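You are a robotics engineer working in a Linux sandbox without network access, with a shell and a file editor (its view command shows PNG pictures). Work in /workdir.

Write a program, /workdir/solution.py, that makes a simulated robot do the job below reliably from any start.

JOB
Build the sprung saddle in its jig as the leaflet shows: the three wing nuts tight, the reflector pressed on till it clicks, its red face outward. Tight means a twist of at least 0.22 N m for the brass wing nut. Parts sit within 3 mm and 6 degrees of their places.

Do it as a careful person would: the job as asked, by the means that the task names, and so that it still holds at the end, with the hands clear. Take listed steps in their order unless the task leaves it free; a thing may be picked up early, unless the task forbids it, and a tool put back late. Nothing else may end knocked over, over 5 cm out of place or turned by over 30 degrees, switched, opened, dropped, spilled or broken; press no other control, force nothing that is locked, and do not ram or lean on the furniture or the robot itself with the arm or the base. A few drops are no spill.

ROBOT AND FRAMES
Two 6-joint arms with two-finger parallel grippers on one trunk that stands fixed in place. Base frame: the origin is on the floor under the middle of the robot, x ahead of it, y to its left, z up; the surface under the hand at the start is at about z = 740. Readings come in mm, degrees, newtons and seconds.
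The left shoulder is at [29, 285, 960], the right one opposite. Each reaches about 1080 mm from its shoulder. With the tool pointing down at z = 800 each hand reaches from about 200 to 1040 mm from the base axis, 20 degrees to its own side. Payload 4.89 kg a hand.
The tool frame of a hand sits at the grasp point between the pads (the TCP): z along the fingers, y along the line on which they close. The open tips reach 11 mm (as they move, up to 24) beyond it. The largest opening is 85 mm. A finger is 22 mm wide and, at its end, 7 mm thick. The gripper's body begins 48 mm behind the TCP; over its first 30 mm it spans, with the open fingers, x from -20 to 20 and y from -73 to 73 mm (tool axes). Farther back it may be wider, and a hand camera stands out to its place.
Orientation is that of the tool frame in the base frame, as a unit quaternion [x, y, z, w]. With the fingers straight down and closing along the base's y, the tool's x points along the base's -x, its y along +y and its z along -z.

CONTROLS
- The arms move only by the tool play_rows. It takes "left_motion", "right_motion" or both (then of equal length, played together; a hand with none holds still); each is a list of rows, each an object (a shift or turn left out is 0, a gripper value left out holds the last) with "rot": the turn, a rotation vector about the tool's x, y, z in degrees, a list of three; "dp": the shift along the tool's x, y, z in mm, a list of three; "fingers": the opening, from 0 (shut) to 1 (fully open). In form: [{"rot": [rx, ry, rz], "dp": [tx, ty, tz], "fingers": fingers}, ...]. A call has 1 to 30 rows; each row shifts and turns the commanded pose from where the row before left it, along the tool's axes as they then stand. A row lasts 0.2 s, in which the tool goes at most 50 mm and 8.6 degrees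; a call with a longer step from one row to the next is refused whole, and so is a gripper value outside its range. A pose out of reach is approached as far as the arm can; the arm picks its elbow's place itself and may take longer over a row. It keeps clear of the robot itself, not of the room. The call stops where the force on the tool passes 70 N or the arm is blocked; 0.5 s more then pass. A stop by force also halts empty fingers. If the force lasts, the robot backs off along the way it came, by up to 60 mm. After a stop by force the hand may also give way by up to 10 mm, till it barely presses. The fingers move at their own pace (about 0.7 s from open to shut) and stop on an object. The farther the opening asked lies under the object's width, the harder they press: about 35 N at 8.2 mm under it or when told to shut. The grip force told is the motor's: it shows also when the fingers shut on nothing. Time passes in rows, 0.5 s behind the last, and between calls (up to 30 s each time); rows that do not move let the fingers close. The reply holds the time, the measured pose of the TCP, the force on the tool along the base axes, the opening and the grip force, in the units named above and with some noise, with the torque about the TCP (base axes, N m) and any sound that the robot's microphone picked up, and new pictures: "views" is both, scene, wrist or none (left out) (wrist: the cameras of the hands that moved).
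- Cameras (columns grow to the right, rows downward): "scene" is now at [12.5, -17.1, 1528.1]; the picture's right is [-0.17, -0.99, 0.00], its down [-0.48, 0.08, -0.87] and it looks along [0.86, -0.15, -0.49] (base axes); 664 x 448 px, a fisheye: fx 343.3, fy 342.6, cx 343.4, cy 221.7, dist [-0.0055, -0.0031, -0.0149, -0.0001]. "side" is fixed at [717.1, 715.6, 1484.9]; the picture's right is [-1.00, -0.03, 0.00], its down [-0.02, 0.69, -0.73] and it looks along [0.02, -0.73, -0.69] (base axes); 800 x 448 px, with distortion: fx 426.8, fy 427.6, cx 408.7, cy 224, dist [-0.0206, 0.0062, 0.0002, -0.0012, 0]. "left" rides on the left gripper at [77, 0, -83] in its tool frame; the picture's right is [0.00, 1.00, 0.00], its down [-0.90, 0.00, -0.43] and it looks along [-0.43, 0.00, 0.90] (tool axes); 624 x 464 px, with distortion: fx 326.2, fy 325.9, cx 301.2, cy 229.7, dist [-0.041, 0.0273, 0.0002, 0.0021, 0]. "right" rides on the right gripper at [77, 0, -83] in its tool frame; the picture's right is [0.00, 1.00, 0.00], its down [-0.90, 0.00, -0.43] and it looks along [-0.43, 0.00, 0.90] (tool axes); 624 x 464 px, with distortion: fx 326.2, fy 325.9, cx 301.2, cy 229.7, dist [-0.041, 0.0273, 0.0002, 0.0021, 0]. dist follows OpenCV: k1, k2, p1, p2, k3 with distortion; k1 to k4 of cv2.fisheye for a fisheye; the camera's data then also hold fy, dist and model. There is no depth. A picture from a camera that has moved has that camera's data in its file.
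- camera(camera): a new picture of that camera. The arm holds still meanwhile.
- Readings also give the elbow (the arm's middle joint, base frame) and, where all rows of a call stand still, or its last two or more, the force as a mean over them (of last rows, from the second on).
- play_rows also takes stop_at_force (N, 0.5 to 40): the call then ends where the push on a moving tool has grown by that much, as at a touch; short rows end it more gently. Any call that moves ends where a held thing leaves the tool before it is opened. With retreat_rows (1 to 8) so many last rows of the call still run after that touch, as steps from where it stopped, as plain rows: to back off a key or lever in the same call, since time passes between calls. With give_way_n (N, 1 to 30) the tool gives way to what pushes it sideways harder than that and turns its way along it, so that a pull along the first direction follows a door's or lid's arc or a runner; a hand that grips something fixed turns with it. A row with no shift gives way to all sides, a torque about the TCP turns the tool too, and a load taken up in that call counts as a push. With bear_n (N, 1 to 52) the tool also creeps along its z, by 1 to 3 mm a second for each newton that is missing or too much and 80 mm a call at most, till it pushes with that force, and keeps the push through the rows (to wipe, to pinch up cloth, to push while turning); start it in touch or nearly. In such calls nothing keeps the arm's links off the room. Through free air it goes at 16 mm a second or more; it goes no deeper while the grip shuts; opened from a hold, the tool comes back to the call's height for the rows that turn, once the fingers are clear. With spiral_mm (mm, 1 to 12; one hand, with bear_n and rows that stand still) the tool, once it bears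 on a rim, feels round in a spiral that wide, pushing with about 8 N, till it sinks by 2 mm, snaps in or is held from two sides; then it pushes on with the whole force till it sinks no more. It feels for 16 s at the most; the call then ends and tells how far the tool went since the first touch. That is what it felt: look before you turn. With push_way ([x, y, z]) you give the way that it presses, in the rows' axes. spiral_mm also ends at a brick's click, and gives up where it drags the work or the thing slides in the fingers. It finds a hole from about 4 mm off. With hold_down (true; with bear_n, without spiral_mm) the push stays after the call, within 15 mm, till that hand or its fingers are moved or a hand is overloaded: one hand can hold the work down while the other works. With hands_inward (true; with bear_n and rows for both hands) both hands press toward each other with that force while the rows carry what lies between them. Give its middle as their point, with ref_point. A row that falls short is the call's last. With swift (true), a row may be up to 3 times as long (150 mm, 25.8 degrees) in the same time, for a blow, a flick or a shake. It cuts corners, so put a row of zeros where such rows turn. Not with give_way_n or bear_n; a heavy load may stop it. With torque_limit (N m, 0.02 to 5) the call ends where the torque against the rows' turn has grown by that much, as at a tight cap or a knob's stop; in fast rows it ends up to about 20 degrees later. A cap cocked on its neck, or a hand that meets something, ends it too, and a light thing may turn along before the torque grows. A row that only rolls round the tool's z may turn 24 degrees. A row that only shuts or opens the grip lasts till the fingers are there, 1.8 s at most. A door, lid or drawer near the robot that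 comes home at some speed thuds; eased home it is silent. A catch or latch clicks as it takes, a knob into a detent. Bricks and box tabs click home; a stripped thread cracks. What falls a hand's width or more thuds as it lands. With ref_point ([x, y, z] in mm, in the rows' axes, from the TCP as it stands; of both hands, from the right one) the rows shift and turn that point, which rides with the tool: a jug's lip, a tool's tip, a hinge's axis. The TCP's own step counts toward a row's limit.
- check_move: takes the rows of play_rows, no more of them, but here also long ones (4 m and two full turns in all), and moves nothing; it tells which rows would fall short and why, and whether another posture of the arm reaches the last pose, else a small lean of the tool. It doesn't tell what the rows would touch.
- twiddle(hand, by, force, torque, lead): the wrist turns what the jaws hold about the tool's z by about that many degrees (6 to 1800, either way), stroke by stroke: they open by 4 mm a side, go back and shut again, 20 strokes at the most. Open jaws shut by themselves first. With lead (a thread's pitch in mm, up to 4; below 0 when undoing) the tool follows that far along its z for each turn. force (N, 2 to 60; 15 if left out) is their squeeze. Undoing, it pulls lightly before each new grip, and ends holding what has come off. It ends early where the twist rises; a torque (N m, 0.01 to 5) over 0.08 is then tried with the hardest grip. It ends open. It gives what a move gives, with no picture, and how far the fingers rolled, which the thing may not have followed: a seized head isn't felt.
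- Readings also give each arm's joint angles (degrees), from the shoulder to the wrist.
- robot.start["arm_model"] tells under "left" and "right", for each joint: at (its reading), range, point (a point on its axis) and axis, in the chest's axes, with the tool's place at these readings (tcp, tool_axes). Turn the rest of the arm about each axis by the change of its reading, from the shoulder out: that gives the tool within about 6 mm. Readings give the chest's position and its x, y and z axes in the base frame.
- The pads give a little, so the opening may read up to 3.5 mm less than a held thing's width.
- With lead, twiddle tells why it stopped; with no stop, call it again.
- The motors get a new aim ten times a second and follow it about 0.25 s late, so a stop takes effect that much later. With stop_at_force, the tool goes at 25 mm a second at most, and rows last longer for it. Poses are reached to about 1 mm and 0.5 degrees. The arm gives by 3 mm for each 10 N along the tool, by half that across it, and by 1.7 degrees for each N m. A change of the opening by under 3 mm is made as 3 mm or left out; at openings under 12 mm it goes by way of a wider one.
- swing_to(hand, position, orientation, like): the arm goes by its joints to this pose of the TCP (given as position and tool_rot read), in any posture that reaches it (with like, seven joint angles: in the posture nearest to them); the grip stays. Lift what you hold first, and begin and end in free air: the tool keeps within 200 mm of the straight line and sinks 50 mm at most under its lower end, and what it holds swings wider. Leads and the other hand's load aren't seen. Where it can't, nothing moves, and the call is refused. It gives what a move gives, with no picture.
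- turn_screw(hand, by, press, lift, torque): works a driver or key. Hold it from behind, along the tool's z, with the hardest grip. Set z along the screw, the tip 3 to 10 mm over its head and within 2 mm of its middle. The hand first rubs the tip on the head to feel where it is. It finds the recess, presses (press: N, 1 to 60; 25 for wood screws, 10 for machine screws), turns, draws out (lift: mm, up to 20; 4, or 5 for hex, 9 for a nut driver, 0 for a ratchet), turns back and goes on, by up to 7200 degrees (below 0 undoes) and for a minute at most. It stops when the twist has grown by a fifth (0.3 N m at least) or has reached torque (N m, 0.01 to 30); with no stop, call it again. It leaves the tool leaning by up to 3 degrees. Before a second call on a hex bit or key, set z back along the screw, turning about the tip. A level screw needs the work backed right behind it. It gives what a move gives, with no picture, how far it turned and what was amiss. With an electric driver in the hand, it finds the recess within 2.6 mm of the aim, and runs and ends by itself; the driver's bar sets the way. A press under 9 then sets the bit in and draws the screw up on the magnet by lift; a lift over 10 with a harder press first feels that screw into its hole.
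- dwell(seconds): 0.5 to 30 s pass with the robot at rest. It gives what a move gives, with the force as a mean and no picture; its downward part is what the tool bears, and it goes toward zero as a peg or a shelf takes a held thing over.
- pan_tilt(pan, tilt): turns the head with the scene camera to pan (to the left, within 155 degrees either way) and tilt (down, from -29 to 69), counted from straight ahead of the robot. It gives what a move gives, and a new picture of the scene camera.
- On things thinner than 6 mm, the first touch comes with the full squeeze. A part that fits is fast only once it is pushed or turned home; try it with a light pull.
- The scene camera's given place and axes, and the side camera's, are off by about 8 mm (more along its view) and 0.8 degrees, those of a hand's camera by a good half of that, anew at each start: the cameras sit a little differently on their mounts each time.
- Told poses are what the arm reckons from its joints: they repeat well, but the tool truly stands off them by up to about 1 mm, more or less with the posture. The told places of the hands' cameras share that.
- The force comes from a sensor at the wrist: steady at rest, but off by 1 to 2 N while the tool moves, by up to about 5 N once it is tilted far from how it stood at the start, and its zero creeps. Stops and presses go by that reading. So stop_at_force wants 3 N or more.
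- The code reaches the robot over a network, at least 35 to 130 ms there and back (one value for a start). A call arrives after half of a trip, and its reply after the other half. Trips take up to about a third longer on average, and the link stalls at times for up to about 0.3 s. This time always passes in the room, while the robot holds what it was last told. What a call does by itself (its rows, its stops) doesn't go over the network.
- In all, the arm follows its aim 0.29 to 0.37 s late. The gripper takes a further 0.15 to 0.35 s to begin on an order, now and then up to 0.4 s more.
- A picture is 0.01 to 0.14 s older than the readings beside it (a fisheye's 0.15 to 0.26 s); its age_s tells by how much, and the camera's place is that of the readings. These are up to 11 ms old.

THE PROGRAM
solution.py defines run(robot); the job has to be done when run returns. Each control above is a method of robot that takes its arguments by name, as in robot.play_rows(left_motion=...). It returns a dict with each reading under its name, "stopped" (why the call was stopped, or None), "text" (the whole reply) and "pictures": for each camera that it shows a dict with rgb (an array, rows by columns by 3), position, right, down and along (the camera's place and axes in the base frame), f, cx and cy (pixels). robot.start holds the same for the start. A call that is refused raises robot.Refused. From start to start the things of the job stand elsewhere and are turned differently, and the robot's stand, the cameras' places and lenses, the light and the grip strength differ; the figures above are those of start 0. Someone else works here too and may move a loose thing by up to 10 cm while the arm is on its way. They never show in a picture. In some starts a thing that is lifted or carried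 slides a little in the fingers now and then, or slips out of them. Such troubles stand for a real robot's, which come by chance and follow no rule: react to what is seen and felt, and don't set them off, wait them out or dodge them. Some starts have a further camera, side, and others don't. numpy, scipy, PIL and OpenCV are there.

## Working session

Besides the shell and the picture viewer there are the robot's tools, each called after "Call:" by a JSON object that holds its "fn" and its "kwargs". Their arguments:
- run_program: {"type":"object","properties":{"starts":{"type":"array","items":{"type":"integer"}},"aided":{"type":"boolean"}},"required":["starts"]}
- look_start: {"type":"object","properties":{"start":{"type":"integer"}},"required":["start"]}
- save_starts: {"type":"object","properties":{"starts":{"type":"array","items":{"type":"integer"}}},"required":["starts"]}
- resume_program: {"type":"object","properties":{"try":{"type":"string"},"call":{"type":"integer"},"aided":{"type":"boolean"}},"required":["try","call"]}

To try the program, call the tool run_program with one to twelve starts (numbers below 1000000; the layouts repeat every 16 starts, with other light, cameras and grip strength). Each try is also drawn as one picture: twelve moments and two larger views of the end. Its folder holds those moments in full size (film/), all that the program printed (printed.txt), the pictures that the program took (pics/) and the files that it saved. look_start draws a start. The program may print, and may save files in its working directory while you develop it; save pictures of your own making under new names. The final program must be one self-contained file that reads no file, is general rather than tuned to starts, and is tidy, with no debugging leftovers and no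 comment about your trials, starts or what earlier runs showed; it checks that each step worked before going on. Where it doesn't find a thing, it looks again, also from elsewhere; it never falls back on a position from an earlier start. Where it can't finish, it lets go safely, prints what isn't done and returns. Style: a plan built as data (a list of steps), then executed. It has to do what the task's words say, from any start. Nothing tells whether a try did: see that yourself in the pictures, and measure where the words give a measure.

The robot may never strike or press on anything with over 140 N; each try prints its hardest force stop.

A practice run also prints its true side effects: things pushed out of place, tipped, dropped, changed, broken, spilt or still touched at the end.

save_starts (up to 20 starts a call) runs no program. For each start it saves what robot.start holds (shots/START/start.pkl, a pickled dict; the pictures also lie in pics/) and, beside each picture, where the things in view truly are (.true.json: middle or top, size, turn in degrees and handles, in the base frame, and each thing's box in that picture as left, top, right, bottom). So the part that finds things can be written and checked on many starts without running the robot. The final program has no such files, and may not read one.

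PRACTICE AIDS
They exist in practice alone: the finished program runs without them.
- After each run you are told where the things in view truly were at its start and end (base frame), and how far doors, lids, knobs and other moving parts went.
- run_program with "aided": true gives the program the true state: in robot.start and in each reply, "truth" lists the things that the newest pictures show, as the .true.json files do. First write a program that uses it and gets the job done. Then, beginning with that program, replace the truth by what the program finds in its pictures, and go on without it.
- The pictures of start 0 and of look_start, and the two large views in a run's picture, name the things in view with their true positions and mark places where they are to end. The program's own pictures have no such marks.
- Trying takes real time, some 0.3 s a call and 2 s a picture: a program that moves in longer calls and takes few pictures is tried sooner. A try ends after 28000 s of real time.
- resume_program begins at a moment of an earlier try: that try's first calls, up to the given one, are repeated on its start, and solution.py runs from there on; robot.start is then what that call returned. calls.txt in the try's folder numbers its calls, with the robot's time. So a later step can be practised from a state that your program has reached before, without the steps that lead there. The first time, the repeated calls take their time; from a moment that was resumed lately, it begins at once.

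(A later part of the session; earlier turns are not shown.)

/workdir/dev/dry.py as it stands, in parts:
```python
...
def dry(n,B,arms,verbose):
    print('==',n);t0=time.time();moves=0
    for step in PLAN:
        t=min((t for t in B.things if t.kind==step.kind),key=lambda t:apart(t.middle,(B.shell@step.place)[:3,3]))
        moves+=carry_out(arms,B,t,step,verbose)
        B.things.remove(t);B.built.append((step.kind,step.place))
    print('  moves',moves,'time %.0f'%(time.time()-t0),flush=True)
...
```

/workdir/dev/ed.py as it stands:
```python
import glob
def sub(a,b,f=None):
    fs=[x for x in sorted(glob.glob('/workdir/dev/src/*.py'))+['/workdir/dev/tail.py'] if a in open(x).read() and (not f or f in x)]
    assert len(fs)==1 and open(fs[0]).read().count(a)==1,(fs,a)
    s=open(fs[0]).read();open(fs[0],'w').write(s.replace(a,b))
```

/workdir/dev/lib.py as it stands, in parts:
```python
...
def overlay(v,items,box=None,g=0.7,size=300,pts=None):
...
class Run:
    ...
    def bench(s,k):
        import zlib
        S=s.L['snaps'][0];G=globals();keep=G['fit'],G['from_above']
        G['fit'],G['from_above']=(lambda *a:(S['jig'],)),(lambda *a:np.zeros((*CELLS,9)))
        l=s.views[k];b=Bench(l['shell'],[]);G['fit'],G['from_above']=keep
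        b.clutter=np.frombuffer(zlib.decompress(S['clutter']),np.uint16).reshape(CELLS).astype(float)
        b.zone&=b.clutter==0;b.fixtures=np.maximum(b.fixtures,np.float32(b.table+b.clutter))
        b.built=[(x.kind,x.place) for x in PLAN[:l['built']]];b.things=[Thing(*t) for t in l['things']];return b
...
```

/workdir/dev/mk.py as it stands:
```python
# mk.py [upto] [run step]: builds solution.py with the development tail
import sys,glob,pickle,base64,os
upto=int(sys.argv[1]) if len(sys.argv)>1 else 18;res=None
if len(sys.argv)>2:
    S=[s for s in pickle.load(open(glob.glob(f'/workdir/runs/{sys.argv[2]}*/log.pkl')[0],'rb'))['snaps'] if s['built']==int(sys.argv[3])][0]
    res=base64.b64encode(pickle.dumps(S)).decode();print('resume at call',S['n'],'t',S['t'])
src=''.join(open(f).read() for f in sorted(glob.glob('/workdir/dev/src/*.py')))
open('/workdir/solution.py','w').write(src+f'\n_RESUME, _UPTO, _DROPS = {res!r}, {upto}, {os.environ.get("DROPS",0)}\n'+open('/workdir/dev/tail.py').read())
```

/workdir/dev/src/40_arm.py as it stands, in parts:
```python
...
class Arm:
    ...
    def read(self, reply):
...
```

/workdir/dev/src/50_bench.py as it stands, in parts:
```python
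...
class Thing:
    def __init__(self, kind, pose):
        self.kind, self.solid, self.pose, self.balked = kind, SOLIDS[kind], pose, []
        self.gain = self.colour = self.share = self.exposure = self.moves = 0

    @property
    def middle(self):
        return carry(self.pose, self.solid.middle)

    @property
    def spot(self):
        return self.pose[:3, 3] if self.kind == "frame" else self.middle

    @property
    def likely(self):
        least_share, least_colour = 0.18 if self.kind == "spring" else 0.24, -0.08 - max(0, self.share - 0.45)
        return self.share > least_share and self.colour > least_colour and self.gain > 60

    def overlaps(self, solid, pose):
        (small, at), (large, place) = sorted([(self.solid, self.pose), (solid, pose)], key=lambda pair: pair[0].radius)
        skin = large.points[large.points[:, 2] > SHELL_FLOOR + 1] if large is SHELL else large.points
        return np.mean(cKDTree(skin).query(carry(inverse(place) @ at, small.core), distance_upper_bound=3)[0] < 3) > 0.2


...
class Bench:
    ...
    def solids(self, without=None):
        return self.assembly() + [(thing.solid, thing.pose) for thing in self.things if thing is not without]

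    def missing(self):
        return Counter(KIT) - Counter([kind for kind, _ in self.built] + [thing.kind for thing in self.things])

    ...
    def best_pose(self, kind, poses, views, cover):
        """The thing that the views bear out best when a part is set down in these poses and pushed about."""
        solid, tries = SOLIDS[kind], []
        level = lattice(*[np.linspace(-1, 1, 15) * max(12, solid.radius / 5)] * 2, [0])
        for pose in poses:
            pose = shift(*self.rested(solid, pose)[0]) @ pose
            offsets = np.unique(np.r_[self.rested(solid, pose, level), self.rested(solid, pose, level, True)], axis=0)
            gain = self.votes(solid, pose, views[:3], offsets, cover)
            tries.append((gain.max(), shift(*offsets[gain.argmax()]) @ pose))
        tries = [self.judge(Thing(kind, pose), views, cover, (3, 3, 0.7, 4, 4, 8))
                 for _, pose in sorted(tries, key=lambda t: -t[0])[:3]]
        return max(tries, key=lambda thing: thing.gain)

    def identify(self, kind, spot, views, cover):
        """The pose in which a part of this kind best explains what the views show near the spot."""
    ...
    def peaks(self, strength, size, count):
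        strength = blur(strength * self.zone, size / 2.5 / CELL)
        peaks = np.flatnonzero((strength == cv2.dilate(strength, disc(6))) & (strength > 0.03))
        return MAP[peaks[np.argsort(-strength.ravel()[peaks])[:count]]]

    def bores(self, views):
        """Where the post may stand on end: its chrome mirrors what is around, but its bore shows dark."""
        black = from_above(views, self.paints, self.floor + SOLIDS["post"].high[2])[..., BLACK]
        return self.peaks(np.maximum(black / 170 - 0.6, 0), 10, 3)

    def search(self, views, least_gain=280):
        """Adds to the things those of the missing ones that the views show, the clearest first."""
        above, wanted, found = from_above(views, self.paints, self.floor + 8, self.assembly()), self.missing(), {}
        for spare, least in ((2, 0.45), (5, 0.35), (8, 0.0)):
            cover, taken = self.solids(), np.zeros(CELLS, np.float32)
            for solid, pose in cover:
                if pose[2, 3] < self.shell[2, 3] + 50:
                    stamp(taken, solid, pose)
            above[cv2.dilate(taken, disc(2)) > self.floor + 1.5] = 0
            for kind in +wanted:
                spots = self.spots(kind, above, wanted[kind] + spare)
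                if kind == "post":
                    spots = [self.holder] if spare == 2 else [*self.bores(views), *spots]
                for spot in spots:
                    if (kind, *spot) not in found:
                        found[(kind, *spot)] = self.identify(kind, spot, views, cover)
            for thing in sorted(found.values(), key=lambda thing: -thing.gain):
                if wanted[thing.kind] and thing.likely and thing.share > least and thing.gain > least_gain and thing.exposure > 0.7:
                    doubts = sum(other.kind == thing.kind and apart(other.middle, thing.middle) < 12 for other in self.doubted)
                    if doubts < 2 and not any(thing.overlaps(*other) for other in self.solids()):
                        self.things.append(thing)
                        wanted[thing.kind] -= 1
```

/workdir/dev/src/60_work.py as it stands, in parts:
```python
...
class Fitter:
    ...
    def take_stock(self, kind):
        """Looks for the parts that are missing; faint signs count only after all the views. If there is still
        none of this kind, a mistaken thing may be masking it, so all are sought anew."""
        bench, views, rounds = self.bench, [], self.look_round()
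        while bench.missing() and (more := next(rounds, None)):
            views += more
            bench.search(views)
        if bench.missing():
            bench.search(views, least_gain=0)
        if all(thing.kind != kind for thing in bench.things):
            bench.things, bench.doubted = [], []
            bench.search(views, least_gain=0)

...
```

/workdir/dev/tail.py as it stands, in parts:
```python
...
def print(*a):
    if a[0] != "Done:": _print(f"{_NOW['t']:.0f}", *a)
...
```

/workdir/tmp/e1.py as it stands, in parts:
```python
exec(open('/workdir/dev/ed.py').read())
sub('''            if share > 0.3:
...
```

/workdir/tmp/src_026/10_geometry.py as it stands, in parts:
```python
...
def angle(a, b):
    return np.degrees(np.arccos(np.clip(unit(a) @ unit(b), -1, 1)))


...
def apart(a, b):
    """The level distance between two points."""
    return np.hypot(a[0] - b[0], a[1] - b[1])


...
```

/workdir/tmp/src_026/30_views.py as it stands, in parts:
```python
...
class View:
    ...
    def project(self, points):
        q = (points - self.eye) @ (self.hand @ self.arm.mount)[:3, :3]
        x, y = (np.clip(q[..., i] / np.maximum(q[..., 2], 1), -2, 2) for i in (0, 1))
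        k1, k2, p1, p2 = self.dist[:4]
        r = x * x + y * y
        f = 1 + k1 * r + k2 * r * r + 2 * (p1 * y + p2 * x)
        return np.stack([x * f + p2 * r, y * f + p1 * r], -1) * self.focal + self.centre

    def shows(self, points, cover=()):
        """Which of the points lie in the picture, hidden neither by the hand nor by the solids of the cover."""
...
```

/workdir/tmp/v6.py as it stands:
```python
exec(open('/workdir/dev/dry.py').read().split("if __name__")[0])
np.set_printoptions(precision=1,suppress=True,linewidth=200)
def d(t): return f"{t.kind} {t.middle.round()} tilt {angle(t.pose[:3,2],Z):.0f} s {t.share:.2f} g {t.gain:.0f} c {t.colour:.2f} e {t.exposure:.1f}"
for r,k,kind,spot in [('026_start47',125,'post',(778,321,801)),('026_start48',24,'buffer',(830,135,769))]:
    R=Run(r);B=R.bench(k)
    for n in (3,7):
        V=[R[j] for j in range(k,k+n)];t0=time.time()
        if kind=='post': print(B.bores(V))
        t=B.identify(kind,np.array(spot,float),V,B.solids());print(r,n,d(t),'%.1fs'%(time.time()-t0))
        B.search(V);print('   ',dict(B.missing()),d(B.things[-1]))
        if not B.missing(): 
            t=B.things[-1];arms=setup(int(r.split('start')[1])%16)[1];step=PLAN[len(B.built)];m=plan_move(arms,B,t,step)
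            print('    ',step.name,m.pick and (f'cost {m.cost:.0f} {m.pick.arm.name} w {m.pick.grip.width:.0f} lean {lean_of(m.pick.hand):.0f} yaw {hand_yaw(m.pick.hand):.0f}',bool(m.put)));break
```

```bash
cd /workdir; cat > tmp/e2.py <<'E'
exec(open('/workdir/dev/ed.py').read())
sub('''        return self.peaks(np.maximum(black / 170 - 0.6, 0), 10, 3)''','''        return self.peaks(np.maximum(black / 170 - 0.6, 0) * (self.rim > 25), 10, 3)''')
E
python tmp/e2.py; python tmp/v6.py | head -3; cat dev/det.py; (timeout 560 python dev/det.py s 018 019 021 > tmp/s1.txt 2>&1 &) ; timeout 560 python dev/det.py s 022 026 > tmp/s2.txt 2>&1; cat tmp/s1.txt tmp/s2.txt | cut -c1-220
```

```text
[[779. 323.]
 [895. 239.]
 [857. 311.]]
# det.py prefixes: repeats the searches of logged runs with the present code
import os;os.environ['OPENBLAS_NUM_THREADS']='1'
exec(open('/workdir/dev/lib.py').read());cv2.setNumThreads(1)
np.set_printoptions(precision=1,suppress=True,linewidth=200)
def d(t): return f"{t.kind} {t.middle.round()} tilt {angle(t.pose[:3,2],Z):.0f} s {t.share:.2f} g {t.gain:.0f} e {t.exposure:.1f}"
def cmp(new,old):
    old=[Thing(*o[:2]) for o in old]
    for t in new:
        m=[o for o in old if o.kind==t.kind and apart(o.middle,t.middle)<6]
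        if m: old.remove(m[0])
        if not m or t.exposure<1.3: print('    NEW' if not m else '    thin',d(t))
    for o in old: print('    GONE',o.kind,o.middle.round())
for dd in sorted(x for p in sys.argv[2:] for x in glob.glob(f'/workdir/runs/{p}*')):
    R=Run(dd.split('/')[-1]);V=R.views;n=next(k for k,l in enumerate(V) if l['things'] is not None);t0=time.time()
    print('==',dd.split('/')[-1],flush=True)
    if 's' in sys.argv[1]:
        views=[R[k] for k in range(n)];B=Bench(V[n]['shell'],views);B.search(views);print('  survey %.0fs'%(time.time()-t0),dict(B.missing()));cmp(B.things,R.L['snaps'][0]['things'])
    tags=[l['tag'].replace('take_stock','look_round') for l in V]+['-'];k=n;seen=set()
    while k<len(V) and 't' in sys.argv[1]:
        if tags[k] not in('look_round','sweep'): k+=1;continue
        e=k
        while tags[e] in('look_round','sweep'): e+=1
        B=R.bench(k);a=len(B.things);w=B.missing();t0=time.time();views=[];j=k;key=(len(B.built),str(w))
        if key not in seen:
            seen.add(key)
            while j<e and B.missing() and j-k<17:
                m=next(i for i in range(1,99) if tags[j+i]!=tags[j]);m=5 if tags[j]=='sweep' else 4 if m==4 else 3
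                views+=[R[i] for i in range(j,min(e,j+m))];j+=m;B.search(views)
            out=[]
            for t in B.things[a:]:
                T=[l['truth'] for l in V[k:e] if l['truth']];T=[x for y in T for x in (y.get('things',y) if isinstance(y,dict) else y)]
                c=[np.linalg.norm(t.middle-x['centre']) for x in T if t.kind in x['name'] and 'centre' in x]
                out.append(d(t)+(' OK' if c and min(c)<7 else ' ???'))
            print('  ',k,dict(w),f'views {j-k}/{e-k} %.0fs'%(time.time()-t0),out or 'NOTHING',flush=True)
        k=e
== 018_start0
  survey 40s {}
== 018_start12
  survey 35s {}
== 018_start2
  survey 36s {}
== 018_start7
  survey 35s {}
== 019_start1
  survey 36s {}
== 019_start10
  survey 35s {}
== 019_start11
  survey 47s {}
    NEW buffer [723.  90. 750.] tilt 32 s 0.67 g 565 e 3.0
== 019_start14
  survey 41s {'cup': 1}
    GONE cup [ 980. -347.  746.]
== 019_start5
  survey 36s {}
== 019_start9
  survey 37s {}
== 021_start11
  survey 30s {}
== 021_start14
== 022_start20
  survey 38s {}
== 022_start22
  survey 32s {}
== 022_start24
  survey 35s {}
== 022_start29
  survey 33s {}
== 022_start31
  survey 37s {}
== 022_start78
  survey 49s {'spring': 1, 'cup': 1}
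    NEW post [735. 455. 800.] tilt 2 s 0.47 g 775 e 3.6
    GONE cup [ 981. -347.  745.]
    GONE post [ 987. -193.  756.]
    GONE spring [938. -74. 763.]
== 026_start45
  survey 31s {}
== 026_start47
  survey 36s {}
== 026_start48
  survey 41s {}
== 026_start49
  survey 28s {}
== 026_start50
  survey 35s {}
== 026_start51
  survey 33s {}
```

```bash
cd /workdir; cat > tmp/v7.py <<'E'
exec(open('/workdir/dev/dry.py').read().split("if __name__")[0])
np.set_printoptions(precision=1,suppress=True,linewidth=200)
def d(t): return f"{t.kind} {t.middle.round()} tilt {angle(t.pose[:3,2],Z):.0f} s {t.share:.2f} g {t.gain:.0f} c {t.colour:.2f} e {t.exposure:.1f}"
rows=[]
for r,cs in [('019_start14',[('cup',(980,-347,746))]),('022_start78',[('cup',(980,-347,746)),('spring',(938,-74,763))])]:
    R=Run(r);B=R.bench(22);B.things=[];V=[R[j] for j in range(20)]
    T=[l['truth'] for l in R.views[:20] if l['truth']];T={(x['name'],*x['centre'],x['tilt']) for y in T for x in (y.get('things',y) if isinstance(y,dict) else y) if 'centre' in x and ('cup' in x['name'] or 'coil' in x['name'])};print(T)
    for kind,spot in cs:
        spot=np.array(spot,float);t=B.identify(kind,spot,V,B.solids());print(r,d(t))
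        vs=sorted((v for v in V if v.shows(spot[None]).any()),key=lambda v:np.linalg.norm(v.eye-spot))[:4];ims=[]
        for v in vs:
            c=v.project(spot[None])[0];h=326*45/np.linalg.norm(v.eye-spot);ims.append(overlay(v,[(t.solid,t.pose)],box=(*c,h),size=240,g=0.9))
        rows.append(np.hstack(ims+[ims[0]*0]*(4-len(ims))))
cv2.imwrite('tmp/a.png',np.vstack(rows)[...,::-1])
E
python tmp/v7.py; cat tmp/s1.txt | tail -8
```

```text
{('coil spring', 876.0, -183.0, 773.0, 0), ('coil spring', 932.0, -71.0, 773.0, 0), ('spring cup', 982.0, -348.0, 746.0, 0), ('spring cup', 871.0, -75.0, 755.0, 0)}
019_start14 cup [ 980. -348.  746.] tilt 1 s 0.36 g 160 c 0.00 e 4.0
{('coil spring', 876.0, -183.0, 773.0, 0), ('coil spring', 932.0, -71.0, 773.0, 0), ('spring cup', 982.0, -348.0, 746.0, 0), ('spring cup', 871.0, -75.0, 755.0, 0)}
022_start78 cup [ 981. -347.  745.] tilt 0 s 0.37 g 171 c -0.01 e 4.0
022_start78 spring [932. -71. 771.] tilt 0 s 0.47 g 662 c 0.37 e 3.6
    GONE cup [ 980. -347.  746.]
== 019_start5
  survey 36s {}
== 019_start9
  survey 37s {}
== 021_start11
  survey 30s {}
== 021_start14
```

View /workdir/tmp/a.png

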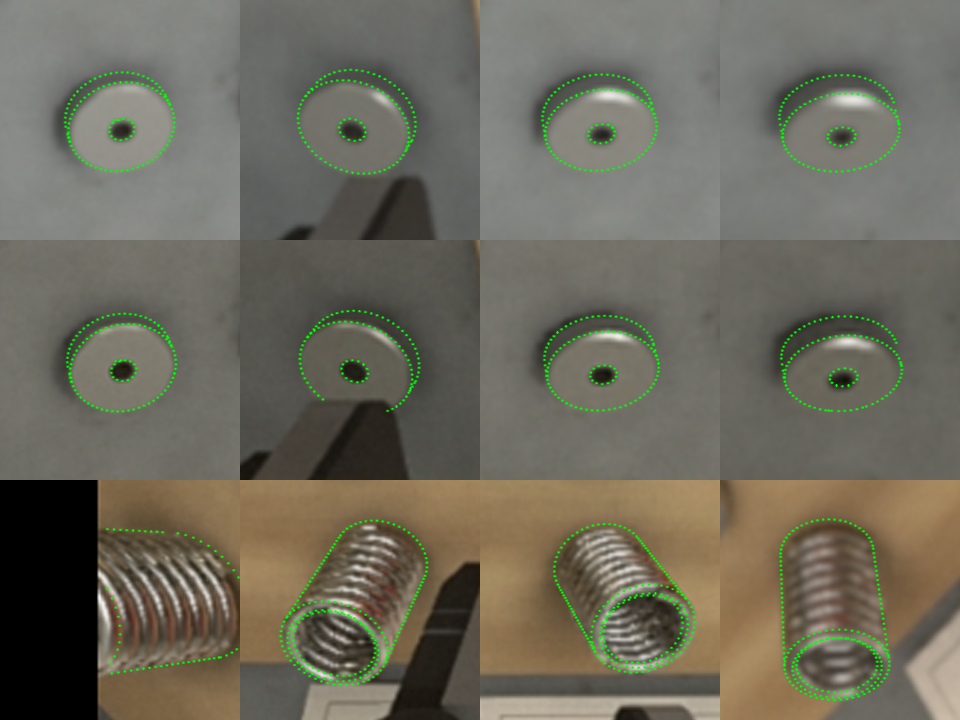

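```bash
cd /workdir; cat > tmp/v8.py <<'E'
exec(open('/workdir/dev/dry.py').read().split("if __name__")[0])
np.set_printoptions(precision=1,suppress=True,linewidth=200)
def d(t): return f"{t.kind} {t.middle.round()} tilt {angle(t.pose[:3,2],Z):.0f} s {t.share:.2f} g {t.gain:.0f} c {t.colour:.2f} e {t.exposure:.1f}"
R=Run('022_start78');B=R.bench(22);B.things=[];V=[R[j] for j in range(20)]
f=B.identify
def g(kind,spot,*a):
    t=f(kind,spot,*a)
    if kind in('spring','cup'): print(spot,d(t),t.likely)
    return t
B.identify=g;B.search(V);print([d(t) for t in B.things if apart(t.middle,(932,-71))<70])
E
python tmp/v8.py
```

```text
[935. -71.] spring [938. -74. 763.] tilt 87 s 0.30 g 226 c 0.23 e 2.6 True
[ 879. -183.] spring [ 876. -183.  770.] tilt 2 s 0.49 g 743 c 0.40 e 3.9 True
[749. 503.] spring [753. 489. 764.] tilt 94 s 0.09 g -814 c -0.34 e 4.0 False
[589. 345.] spring [588. 344. 763.] tilt 1 s 0.27 g -233 c -0.24 e 3.4 False
[873. -75.] cup [870. -75. 754.] tilt 2 s 0.55 g 1024 c 0.35 e 4.0 True
[933. -71.] cup [935. -75. 754.] tilt 2 s 0.29 g -46 c -0.10 e 3.1 False
[ 971. -343.] cup [ 981. -347.  745.] tilt 1 s 0.43 g 272 c -0.00 e 3.1 True
[ 875. -181.] cup [ 880. -187.  754.] tilt 179 s 0.26 g -235 c -0.12 e 4.0 False
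[727. 453.] spring [731. 455. 772.] tilt 4 s 0.18 g -458 c -0.33 e 3.7 False
[ 969. -349.] spring [ 970. -350.  756.] tilt 86 s 0.13 g -852 c -0.46 e 4.0 False
[ 979. -213.] spring [ 986. -221.  763.] tilt 63 s 0.06 g -649 c -0.43 e 3.0 False
[783. 401.] spring [797. 399. 764.] tilt 89 s 0.22 g -413 c -0.23 e 4.0 False
[701. 733.] spring [702. 727. 755.] tilt 91 s 0.14 g -317 c -0.18 e 1.4 False
[ 983. -275.] cup [ 989. -280.  750.] tilt 30 s 0.18 g -227 c 0.02 e 2.9 False
[ 983. -167.] cup [ 989. -159.  750.] tilt 28 s 0.19 g -254 c 0.04 e 4.0 False
[981. 483.] cup [989. 479. 750.] tilt 28 s 0.13 g -411 c 0.01 e 3.6 False
[981. 399.] cup [989. 398. 750.] tilt 29 s 0.15 g -379 c 0.01 e 4.0 False
[1107.  671.] spring [1081.  680.  755.] tilt 90 s 0.59 g 228 c 0.24 e 0.2 True
[923.  61.] spring [911.  49. 767.] tilt 89 s 0.06 g -951 c -0.57 e 3.5 False
[881. 181.] spring [869. 194. 767.] tilt 92 s 0.04 g -1118 c -0.66 e 3.6 False
[979. 269.] spring [990. 277. 761.] tilt 94 s 0.25 g -145 c -0.09 e 3.3 False
[983. 359.] cup [988. 355. 750.] tilt 30 s 0.14 g -374 c 0.01 e 3.6 False
[693. 735.] cup [687. 725. 745.] tilt 0 s 0.06 g -444 c -0.03 e 1.4 False
[767. 509.] cup [769. 514. 750.] tilt 33 s 0.11 g -380 c 0.02 e 3.6 False
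['cup [870. -75. 754.] tilt 2 s 0.55 g 1024 c 0.35 e 4.0']
```

```bash
cd /workdir; cat > tmp/e3.py <<'E'
exec(open('/workdir/dev/ed.py').read())
sub('''                 for _, pose in sorted(tries, key=lambda t: -t[0])[:3]]''','''                 for _, pose in [tries[0], *sorted(tries[1:], key=lambda t: -t[0])[:3]]]''')
sub('''    def overlaps(self, solid, pose):''','''    @property
    def plain(self):
        return self.gain > (110 if self.kind == "cup" else 280)  # a steel cup is as grey as the table

    def overlaps(self, solid, pose):''')
sub('''    def search(self, views, least_gain=280):''','''    def search(self, views, faint=False):''')
sub('''thing.share > least and thing.gain > least_gain and thing.exposure > 0.7:''','''thing.share > least and (faint or thing.plain) and thing.exposure > 0.7:''')
sub('''        if bench.missing():
            bench.search(views, least_gain=0)''','''        if bench.missing():
            bench.search(views, faint=True)''')
sub('''            bench.search(views, least_gain=0)''','''            bench.search(views, faint=True)''')
E
python tmp/e3.py; (timeout 570 python dev/det.py s 019_start14 022_start78 021 023 > tmp/s1.txt 2>&1 &) ; timeout 570 python dev/dry.py 0 1 2 3 4 5 6 7 8 9 10 11 12 13 14 15 > tmp/s2.txt 2>&1; sleep 100; cat tmp/s1.txt tmp/s2.txt | cut -c1-220
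```

```text
== 019_start14
  survey 51s {}
== 021_start11
  survey 33s {}
== 021_start14
  survey 40s {}
== 021_start3
  survey 34s {}
== 021_start4
  survey 42s {}
== 021_start5
  survey 30s {}
== 021_start6
  survey 29s {}
== 022_start78
  survey 42s {}
    NEW spring [932. -71. 771.] tilt 3 s 0.49 g 505 e 2.7
    NEW post [735. 455. 800.] tilt 2 s 0.47 g 775 e 3.6
    GONE post [ 987. -193.  756.]
    GONE spring [938. -74. 763.]
== 023_start33
  survey 33s {}
== 023_start34
== 0
  reflector on the tab           [835. 229. 757.] tilt  87 left  pick   2 w 43.0 lean  3 yaw  -18 gap 18 | SET  87 lean  0 yaw  -30 spare 0 tilt 90 0.3s
  reflector on the tab           [581.   3. 748.] tilt  90 right pick  18 w 43.0 lean 50 yaw  -30 gap 18 | SET  12 lean 40 yaw   30 spare 0 tilt 0 0.8s
  moves 21 time 30
== 1
  moves 19 time 14
== 2
  moves 18 time 16
== 3
  moves 20 time 14
== 4
  reflector on the tab           [814. 398. 757.] tilt  90 left  pick  17 w 43.0 lean 30 yaw  -56 gap 18 | SET  19 lean 60 yaw  -90 spare 0 tilt 0 0.5s
  moves 19 time 14
== 5
  nut on the rear right stud     [ 778. -421.  749.] tilt  89 right pick  12 w 37.0 lean  2 yaw   76 gap 18 | SET  28 lean 60 yaw   90 spare 0 tilt 30 0.8s
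  moves 20 time 17
== 6
  nut on the rear right stud     [1002. -332.  749.] tilt 128 right pick  10 w 38.0 lean 12 yaw   -4 gap 18 | SET 110 lean 50 yaw   30 spare 1 tilt 90 0.3s
  nut on the rear right stud     [585.   1. 750.] tilt  90 right pick   5 w 38.0 lean 10 yaw   30 gap 18 | SET  24 lean 45 yaw   30 spare 0 tilt 35 1.6s
  moves 20 time 15
== 7
  reflector on the tab           [797. 247. 757.] tilt  89 left  pick  17 w 43.0 lean 29 yaw -163 gap 18 | SET  19 lean 60 yaw  -90 spare 0 tilt 0 0.6s
  moves 19 time 17
== 8
  reflector on the tab           [807. 413. 753.] tilt 108 left  pick  10 w 43.0 lean 18 yaw   91 gap 18 | SET  87 lean  0 yaw  -30 spare 0 tilt 90 0.6s
  reflector on the tab           [581.   1. 748.] tilt  90 right pick  18 w 43.0 lean 50 yaw  -30 gap 18 | SET  12 lean 40 yaw   30 spare 0 tilt 0 0.8s
  moves 20 time 16
== 9
  nut on the rear right stud     [ 970. -412.  753.] tilt  33 right pick  39 w 18.8 lean 42 yaw -114 gap 18 | SET   3 lean 10 yaw   30 spare 0 tilt 0 0.2s
  moves 20 time 17
== 10
  moves 21 time 16
== 11
  moves 19 time 16
== 12
  moves 19 time 11
== 13
  moves 19 time 12
== 14
  nut on the nose stud           [ 664. -138.  749.] tilt  92 left  pick  13 w 37.0 lean  2 yaw   -5 gap 18 | SET  27 lean 55 yaw  -30 spare 0 tilt 35 1.1s
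  nut on the rear left stud      [ 998. -214.  748.] tilt  92 right pick  21 w 37.0 lean 18 yaw    8 gap 18 | SET  93 lean 20 yaw   30 spare 0 tilt 90 0.2s
  nut on the rear left stud      [583.  51. 749.] tilt  90 right pick  11 w 37.0 lean 10 yaw   30 gap 18 | SET  24 lean 45 yaw   30 spare 0 tilt 35 1.0s
  moves 21 time 12
== 15
  moves 20 time 11
```

```bash
cd /workdir; python dev/mk.py; grep -n '^_DROPS\|_DROPS *=' solution.py | cut -c1-120
```

```text
1760:_RESUME, _UPTO, _DROPS = None, 18, 0
```

Call:
{"fn": "run_program", "kwargs": {"starts": [52,54,55,56,57,58], "aided": true}}

```text
start 52: the program ran to its end; ended at 1015 s after 400 calls; force stops 0; side effects: none; picture: runs/028_start52/film.png
truly, at the start (base frame, mm): rubber spring seat middle [599.0, -238.0, 746.0], turned -171.0 degrees; coil spring middle [948.0, -198.0, 773.0], turned -43.0 degrees; spring cup middle [820.0, -190.0, 755.0], turned -90.0 degrees; rubber spring seat middle [735.0, -197.0, 755.0], turned -111.0 degrees; coil spring middle [836.0, -392.0, 773.0], turned -162.0 degrees; spring cup middle [788.0, -336.0, 755.0], turned 88.0 degrees; cream rubber buffer middle [723.0, 166.0, 754.0], turned 129.0 degrees; cream rubber buffer middle [686.0, 385.0, 754.0], turned -110.0 degrees; cream rubber buffer middle [788.0, 185.0, 754.0], turned -90.0 degrees; cream rubber buffer middle [814.0, 272.0, 754.0], turned 34.0 degrees; brass nose spacer middle [800.0, 355.0, 776.0], turned -90.0 degrees; black saddle frame middle [962.0, 292.0, 766.0], turned 176.0 degrees; seat post middle [735.0, 355.0, 801.0], turned -90.0 degrees; red post collar middle [664.0, 218.0, 751.0], turned -87.0 degrees; brass wing nut middle [744.0, -322.0, 760.0], turned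 83.0 degrees; brass wing nut middle [967.0, -298.0, 760.0], turned 51.0 degrees
truly, at the end (base frame, mm): rubber spring seat middle [874.0, -60.0, 758.0], turned -154.0 degrees; coil spring middle [874.0, -60.0, 784.0], turned -30.0 degrees; spring cup middle [874.0, -60.0, 810.0], turned -91.0 degrees; rubber spring seat middle [784.0, -57.0, 758.0], turned -113.0 degrees; coil spring middle [785.0, -58.0, 784.0], turned -133.0 degrees; spring cup middle [784.0, -58.0, 810.0], turned 102.0 degrees; cream rubber buffer middle [832.0, 90.0, 757.0], turned 128.0 degrees; cream rubber buffer middle [874.0, -59.0, 824.0], turned -141.0 degrees; cream rubber buffer middle [784.0, -58.0, 824.0], turned -89.0 degrees; cream rubber buffer middle [831.0, 90.0, 825.0], turned 19.0 degrees; brass nose spacer middle [831.0, 89.0, 789.0], turned -107.0 degrees; black saddle frame middle [830.0, -4.0, 833.0], turned -91.0 degrees; seat post middle [830.0, 3.0, 872.0], turned -106.0 degrees; red post collar middle [830.0, 3.0, 857.0], turned -105.0 degrees; brass wing nut middle [784.0, -58.0, 840.0], turned 156.0 degrees; brass wing nut middle [874.0, -59.0, 840.0], turned 122.0 degrees
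end 1014.8 built 18 pictures 102 cpu 98 real 2261 mem 454

start 54: the program ran to its end; ended at 1123 s after 462 calls; force stops 0; side effects: none; picture: runs/028_start54/film.png
truly, at the start (base frame, mm): rubber spring seat middle [725.0, -390.0, 755.0], turned 49.0 degrees; coil spring middle [880.0, -182.0, 773.0], turned -30.0 degrees; spring cup middle [820.0, -190.0, 755.0], turned -90.0 degrees; rubber spring seat middle [739.0, -217.0, 755.0], turned 124.0 degrees; coil spring middle [941.0, -253.0, 773.0], turned -94.0 degrees; spring cup middle [911.0, -306.0, 755.0], turned -1.0 degrees; cream rubber buffer middle [685.0, 175.0, 754.0], turned 159.0 degrees; cream rubber buffer middle [572.0, 417.0, 745.0], turned -37.0 degrees; cream rubber buffer middle [794.0, 217.0, 754.0], turned 77.0 degrees; cream rubber buffer middle [804.0, 397.0, 754.0], turned 27.0 degrees; brass nose spacer middle [819.0, 340.0, 776.0], turned 116.0 degrees; black saddle frame middle [902.0, 279.0, 766.0], turned -90.0 degrees; seat post middle [735.0, 355.0, 801.0], turned -90.0 degrees; red post collar middle [675.0, 367.0, 754.0], turned -80.0 degrees; brass wing nut middle [632.0, -233.0, 751.0], turned 164.0 degrees; brass wing nut middle [825.0, -379.0, 760.0], turned 56.0 degrees
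truly, at the end (base frame, mm): rubber spring seat middle [874.0, -60.0, 758.0], turned 79.0 degrees; coil spring middle [875.0, -60.0, 784.0], turned -16.0 degrees; spring cup middle [874.0, -60.0, 810.0], turned -91.0 degrees; rubber spring seat middle [784.0, -58.0, 758.0], turned 120.0 degrees; coil spring middle [784.0, -58.0, 784.0], turned -80.0 degrees; spring cup middle [784.0, -58.0, 810.0], turned 10.0 degrees; cream rubber buffer middle [832.0, 88.0, 757.0], turned 163.0 degrees; cream rubber buffer middle [831.0, 89.0, 825.0], turned -69.0 degrees; cream rubber buffer middle [784.0, -58.0, 824.0], turned 41.0 degrees; cream rubber buffer middle [874.0, -60.0, 824.0], turned 83.0 degrees; brass nose spacer middle [831.0, 89.0, 789.0], turned 93.0 degrees; black saddle frame middle [830.0, -4.0, 833.0], turned -91.0 degrees; seat post middle [830.0, 3.0, 872.0], turned -106.0 degrees; red post collar middle [830.0, 3.0, 857.0], turned 144.0 degrees; brass wing nut middle [784.0, -58.0, 840.0], turned 130.0 degrees; brass wing nut middle [874.0, -60.0, 840.0], turned 128.0 degrees
707 Trouble: the nut left the right hand
737 Trouble: the nut left the right hand
800 Trouble: the fingers did not close on the nut
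829 Trouble: the nut left the right hand
864 Trouble: the nut left the right hand
end 1122.6 built 18 pictures 135 cpu 121 real 2441 mem 455

start 55: the program ran to its end; ended at 1159 s after 453 calls; force stops 0; side effects: none; picture: runs/028_start55/film.png
truly, at the start (base frame, mm): rubber spring seat middle [585.0, -254.0, 746.0], turned 146.0 degrees; coil spring middle [944.0, -206.0, 773.0], turned 115.0 degrees; spring cup middle [878.0, -196.0, 755.0], turned 33.0 degrees; rubber spring seat middle [697.0, -196.0, 755.0], turned -35.0 degrees; coil spring middle [963.0, -325.0, 773.0], turned 76.0 degrees; spring cup middle [841.0, -383.0, 755.0], turned -158.0 degrees; cream rubber buffer middle [744.0, 183.0, 754.0], turned -84.0 degrees; cream rubber buffer middle [739.0, 313.0, 754.0], turned -73.0 degrees; cream rubber buffer middle [788.0, 185.0, 754.0], turned -90.0 degrees; cream rubber buffer middle [810.0, 396.0, 754.0], turned 63.0 degrees; brass nose spacer middle [800.0, 355.0, 776.0], turned -90.0 degrees; black saddle frame middle [902.0, 279.0, 766.0], turned -90.0 degrees; seat post middle [735.0, 355.0, 801.0], turned -90.0 degrees; red post collar middle [568.0, 283.0, 747.0], turned 50.0 degrees; brass wing nut middle [777.0, -197.0, 760.0], turned -63.0 degrees; brass wing nut middle [959.0, -270.0, 760.0], turned 161.0 degrees
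truly, at the end (base frame, mm): rubber spring seat middle [874.0, -58.0, 758.0], turned 39.0 degrees; coil spring middle [784.0, -57.0, 784.0], turned 130.0 degrees; spring cup middle [784.0, -58.0, 810.0], turned 51.0 degrees; rubber spring seat middle [784.0, -57.0, 758.0], turned -26.0 degrees; coil spring middle [875.0, -58.0, 784.0], turned 90.0 degrees; spring cup middle [874.0, -58.0, 810.0], turned -126.0 degrees; cream rubber buffer middle [831.0, 91.0, 757.0], turned -97.0 degrees; cream rubber buffer middle [874.0, -58.0, 824.0], turned 166.0 degrees; cream rubber buffer middle [832.0, 90.0, 825.0], turned -60.0 degrees; cream rubber buffer middle [784.0, -57.0, 824.0], turned -41.0 degrees; brass nose spacer middle [830.0, 90.0, 789.0], turned -82.0 degrees; black saddle frame middle [830.0, -3.0, 833.0], turned -91.0 degrees; seat post middle [830.0, 5.0, 872.0], turned -105.0 degrees; red post collar middle [830.0, 4.0, 857.0], turned 30.0 degrees; brass wing nut middle [831.0, 90.0, 841.0], turned -82.0 degrees; brass wing nut middle [874.0, -59.0, 840.0], turned -47.0 degrees
282 Trouble: the cup left the right hand
619 Trouble: the nut left the right hand
1016 Trouble: the reflector left the left hand
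end 1159.2 built 18 pictures 131 cpu 115 real 2393 mem 452

start 56: the program ran to its end; ended at 1005 s after 412 calls; force stops 0; side effects: none; picture: runs/028_start56/film.png
truly, at the start (base frame, mm): rubber spring seat middle [573.0, -300.0, 746.0], turned -112.0 degrees; coil spring middle [905.0, -190.0, 773.0], turned -90.0 degrees; spring cup middle [826.0, -172.0, 755.0], turned 13.0 degrees; rubber spring seat middle [643.0, -251.0, 746.0], turned 122.0 degrees; coil spring middle [962.0, -349.0, 773.0], turned -67.0 degrees; spring cup middle [842.0, -245.0, 755.0], turned 17.0 degrees; cream rubber buffer middle [726.0, 155.0, 754.0], turned -94.0 degrees; cream rubber buffer middle [673.0, 312.0, 750.0], turned -90.0 degrees; cream rubber buffer middle [885.0, 397.0, 754.0], turned -107.0 degrees; cream rubber buffer middle [823.0, 358.0, 754.0], turned -91.0 degrees; brass nose spacer middle [825.0, 237.0, 776.0], turned -64.0 degrees; black saddle frame middle [998.0, 303.0, 765.0], turned -179.0 degrees; seat post middle [735.0, 355.0, 801.0], turned -90.0 degrees; red post collar middle [694.0, 445.0, 747.0], turned 59.0 degrees; brass wing nut middle [753.0, -272.0, 760.0], turned 92.0 degrees; brass wing nut middle [920.0, -268.0, 760.0], turned 127.0 degrees
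truly, at the end (base frame, mm): rubber spring seat middle [784.0, -57.0, 758.0], turned -96.0 degrees; coil spring middle [785.0, -57.0, 784.0], turned -91.0 degrees; spring cup middle [785.0, -58.0, 810.0], turned -19.0 degrees; rubber spring seat middle [874.0, -59.0, 758.0], turned 137.0 degrees; coil spring middle [874.0, -59.0, 784.0], turned -54.0 degrees; spring cup middle [874.0, -59.0, 810.0], turned 29.0 degrees; cream rubber buffer middle [831.0, 90.0, 825.0], turned -93.0 degrees; cream rubber buffer middle [874.0, -59.0, 824.0], turned -79.0 degrees; cream rubber buffer middle [832.0, 90.0, 757.0], turned -125.0 degrees; cream rubber buffer middle [784.0, -58.0, 824.0], turned -95.0 degrees; brass nose spacer middle [831.0, 89.0, 789.0], turned -88.0 degrees; black saddle frame middle [830.0, -3.0, 833.0], turned -91.0 degrees; seat post middle [830.0, 4.0, 872.0], turned -103.0 degrees; red post collar middle [830.0, 4.0, 857.0], turned 20.0 degrees; brass wing nut middle [874.0, -59.0, 840.0], turned -76.0 degrees; brass wing nut middle [784.0, -58.0, 840.0], turned -69.0 degrees
end 1005.1 built 18 pictures 103 cpu 94 real 2010 mem 461

start 57: the program ran to its end; ended at 1015 s after 271 calls; force stops 0; side effects: saddle spring on the floor; picture: runs/028_start57/film.png
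truly, at the start (base frame, mm): rubber spring seat middle [731.0, -413.0, 752.0], turned -13.0 degrees; coil spring middle [886.0, -166.0, 773.0], turned 86.0 degrees; spring cup middle [831.0, -218.0, 755.0], turned 79.0 degrees; rubber spring seat middle [692.0, -270.0, 755.0], turned 24.0 degrees; coil spring middle [804.0, -446.0, 757.0], turned 174.0 degrees; spring cup middle [871.0, -326.0, 755.0], turned -42.0 degrees; cream rubber buffer middle [726.0, 169.0, 754.0], turned -19.0 degrees; cream rubber buffer middle [514.0, 225.0, 745.0], turned 69.0 degrees; cream rubber buffer middle [788.0, 185.0, 754.0], turned -90.0 degrees; cream rubber buffer middle [784.0, 234.0, 754.0], turned -160.0 degrees; brass nose spacer middle [788.0, 347.0, 776.0], turned 52.0 degrees; black saddle frame middle [902.0, 279.0, 766.0], turned -90.0 degrees; seat post middle [735.0, 355.0, 801.0], turned -90.0 degrees; red post collar middle [601.0, 202.0, 747.0], turned -92.0 degrees; brass wing nut middle [756.0, -191.0, 760.0], turned -4.0 degrees; brass wing nut middle [969.0, -413.0, 754.0], turned -116.0 degrees
truly, at the end (base frame, mm): rubber spring seat middle [785.0, -58.0, 758.0], turned 89.0 degrees; coil spring middle [875.0, -58.0, 784.0], turned 90.0 degrees; spring cup middle [831.0, -218.0, 755.0], turned 79.0 degrees; rubber spring seat middle [874.0, -57.0, 758.0], turned 37.0 degrees; coil spring middle [368.0, -419.0, 24.0], turned -77.0 degrees; spring cup middle [871.0, -326.0, 755.0], turned -42.0 degrees; cream rubber buffer middle [726.0, 169.0, 754.0], turned -19.0 degrees; cream rubber buffer middle [514.0, 225.0, 745.0], turned 69.0 degrees; cream rubber buffer middle [829.0, 91.0, 757.0], turned -84.0 degrees; cream rubber buffer middle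 [784.0, 234.0, 754.0], turned -160.0 degrees; brass nose spacer middle [830.0, 90.0, 789.0], turned 36.0 degrees; black saddle frame middle [902.0, 279.0, 766.0], turned -90.0 degrees; seat post middle [735.0, 355.0, 801.0], turned -90.0 degrees; red post collar middle [601.0, 202.0, 747.0], turned -92.0 degrees; brass wing nut middle [756.0, -191.0, 760.0], turned -4.0 degrees; brass wing nut middle [969.0, -413.0, 754.0], turned -116.0 degrees
229 Trouble: the spring left the right hand
290 Trouble: the spring left the right hand
391 Trouble: no spring is in sight
525 Trouble: no spring is in sight
658 Trouble: no spring is in sight
799 Trouble: no spring is in sight
858 Trouble: no spring is in sight
916 Trouble: no spring is in sight
975 Trouble: no spring is in sight
1012 Stopped (8 attempts failed). Not done: spring on the rear left stud; cup on the rear right stud; cup on the rear left stud; frame on the studs; buffer on the nose stud; buffer on the rear left stud; buffer on the rear right stud; nut on the nose stud; nut on the rear left stud; nut on the rear right stud; post in the socket; collar on the socket; reflector on the tab
end 1015.1 built 5 pictures 194 cpu 500 real 1517 mem 570

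start 58: the program ran to its end; ended at 1064 s after 328 calls; force stops 0; side effects: none; picture: runs/028_start58/film.png
truly, at the start (base frame, mm): rubber spring seat middle [760.0, -111.0, 755.0], turned 26.0 degrees; coil spring middle [950.0, -75.0, 773.0], turned -98.0 degrees; spring cup middle [820.0, -90.0, 755.0], turned -90.0 degrees; rubber spring seat middle [673.0, -145.0, 753.0], turned 1.0 degrees; coil spring middle [845.0, -348.0, 756.0], turned 176.0 degrees; spring cup middle [985.0, -170.0, 753.0], turned -68.0 degrees; cream rubber buffer middle [756.0, 286.0, 754.0], turned 81.0 degrees; cream rubber buffer middle [717.0, 390.0, 754.0], turned -113.0 degrees; cream rubber buffer middle [804.0, 309.0, 754.0], turned 44.0 degrees; cream rubber buffer middle [763.0, 378.0, 754.0], turned 18.0 degrees; brass nose spacer middle [780.0, 423.0, 776.0], turned 178.0 degrees; black saddle frame middle [902.0, 379.0, 766.0], turned -90.0 degrees; seat post middle [735.0, 455.0, 801.0], turned -90.0 degrees; red post collar middle [668.0, 547.0, 747.0], turned -109.0 degrees; brass wing nut middle [756.0, -364.0, 751.0], turned -69.0 degrees; brass wing nut middle [788.0, -231.0, 760.0], turned 52.0 degrees
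truly, at the end (base frame, mm): rubber spring seat middle [875.0, 42.0, 758.0], turned 40.0 degrees; coil spring middle [875.0, 41.0, 784.0], turned -96.0 degrees; spring cup middle [875.0, 41.0, 810.0], turned -60.0 degrees; rubber spring seat middle [785.0, 41.0, 758.0], turned -16.0 degrees; coil spring middle [785.0, 41.0, 784.0], turned 75.0 degrees; spring cup middle [579.0, 50.0, 759.0], turned -120.0 degrees; cream rubber buffer middle [756.0, 286.0, 754.0], turned 80.0 degrees; cream rubber buffer middle [717.0, 390.0, 754.0], turned -113.0 degrees; cream rubber buffer middle [829.0, 189.0, 757.0], turned 40.0 degrees; cream rubber buffer middle [763.0, 378.0, 754.0], turned 18.0 degrees; brass nose spacer middle [828.0, 189.0, 789.0], turned -179.0 degrees; black saddle frame middle [902.0, 379.0, 766.0], turned -90.0 degrees; seat post middle [735.0, 455.0, 801.0], turned -90.0 degrees; red post collar middle [668.0, 547.0, 747.0], turned -109.0 degrees; brass wing nut middle [756.0, -364.0, 751.0], turned -69.0 degrees; brass wing nut middle [788.0, -231.0, 760.0], turned 51.0 degrees
621 Trouble: no cup is in sight
822 Trouble: no cup is in sight
~~~~~~~~~~~^^^^^^^^^^^^^^^^^^^^^^^^^^^^^^^^^^^^^^^^^^
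  File "solution.py", line 1364, in view_from
    return self.travel(arm, pose, opening, look=True)
           ~~~~~~~~~~~^^^^^^^^^^^^^^^^^^^^^^^^^^^^^^^
  File "solution.py", line 1357, in travel
    return arm.go(*way, opening=opening, look=look)
           ~~~~~~^^^^^^^^^^^^^^^^^^^^^^^^^^^^^^^^^^
  File "solution.py", line 694, in go
    self.play(rows, **({"views": "wrist"} if look else {}))
    ~~~~~~~~~^^^^^^^^^^^^^^^^^^^^^^^^^^^^^^^^^^^^^^^^^^^^^^
  File "solution.py", line 1783, in g
    r = f(*a, **k)
  File "solution.py", line 673, in play
    stopped = self.read(self.robot.play_rows(**{self.name + "_motion": chunk}, **asked))["stopped"]
              ~~~~~~~~~^^^^^^^^^^^^^^^^^^^^^^^^^^^^^^^^^^^^^^^^^^^^^^^^^^^^^^^^^^^^^^^^^
  File "solution.py", line 1784, in g
    if after: after(r, *a, **k)
              ~~~~~^^^^^^^^^^^^
  File "solution.py", line 1792, in _read
    if _time.time() - _T0 > 5400 or len(_LOG) > (330 if _DROPS else 220): raise SystemError("development limit")
                                                                          ^^^^^^^^^^^^^^^^^^^^^^^^^^^^^^^^^^^^^^
SystemError: development limit

end 1063.7 built 7 pictures 221 cpu 315 real 1423 mem 572
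```

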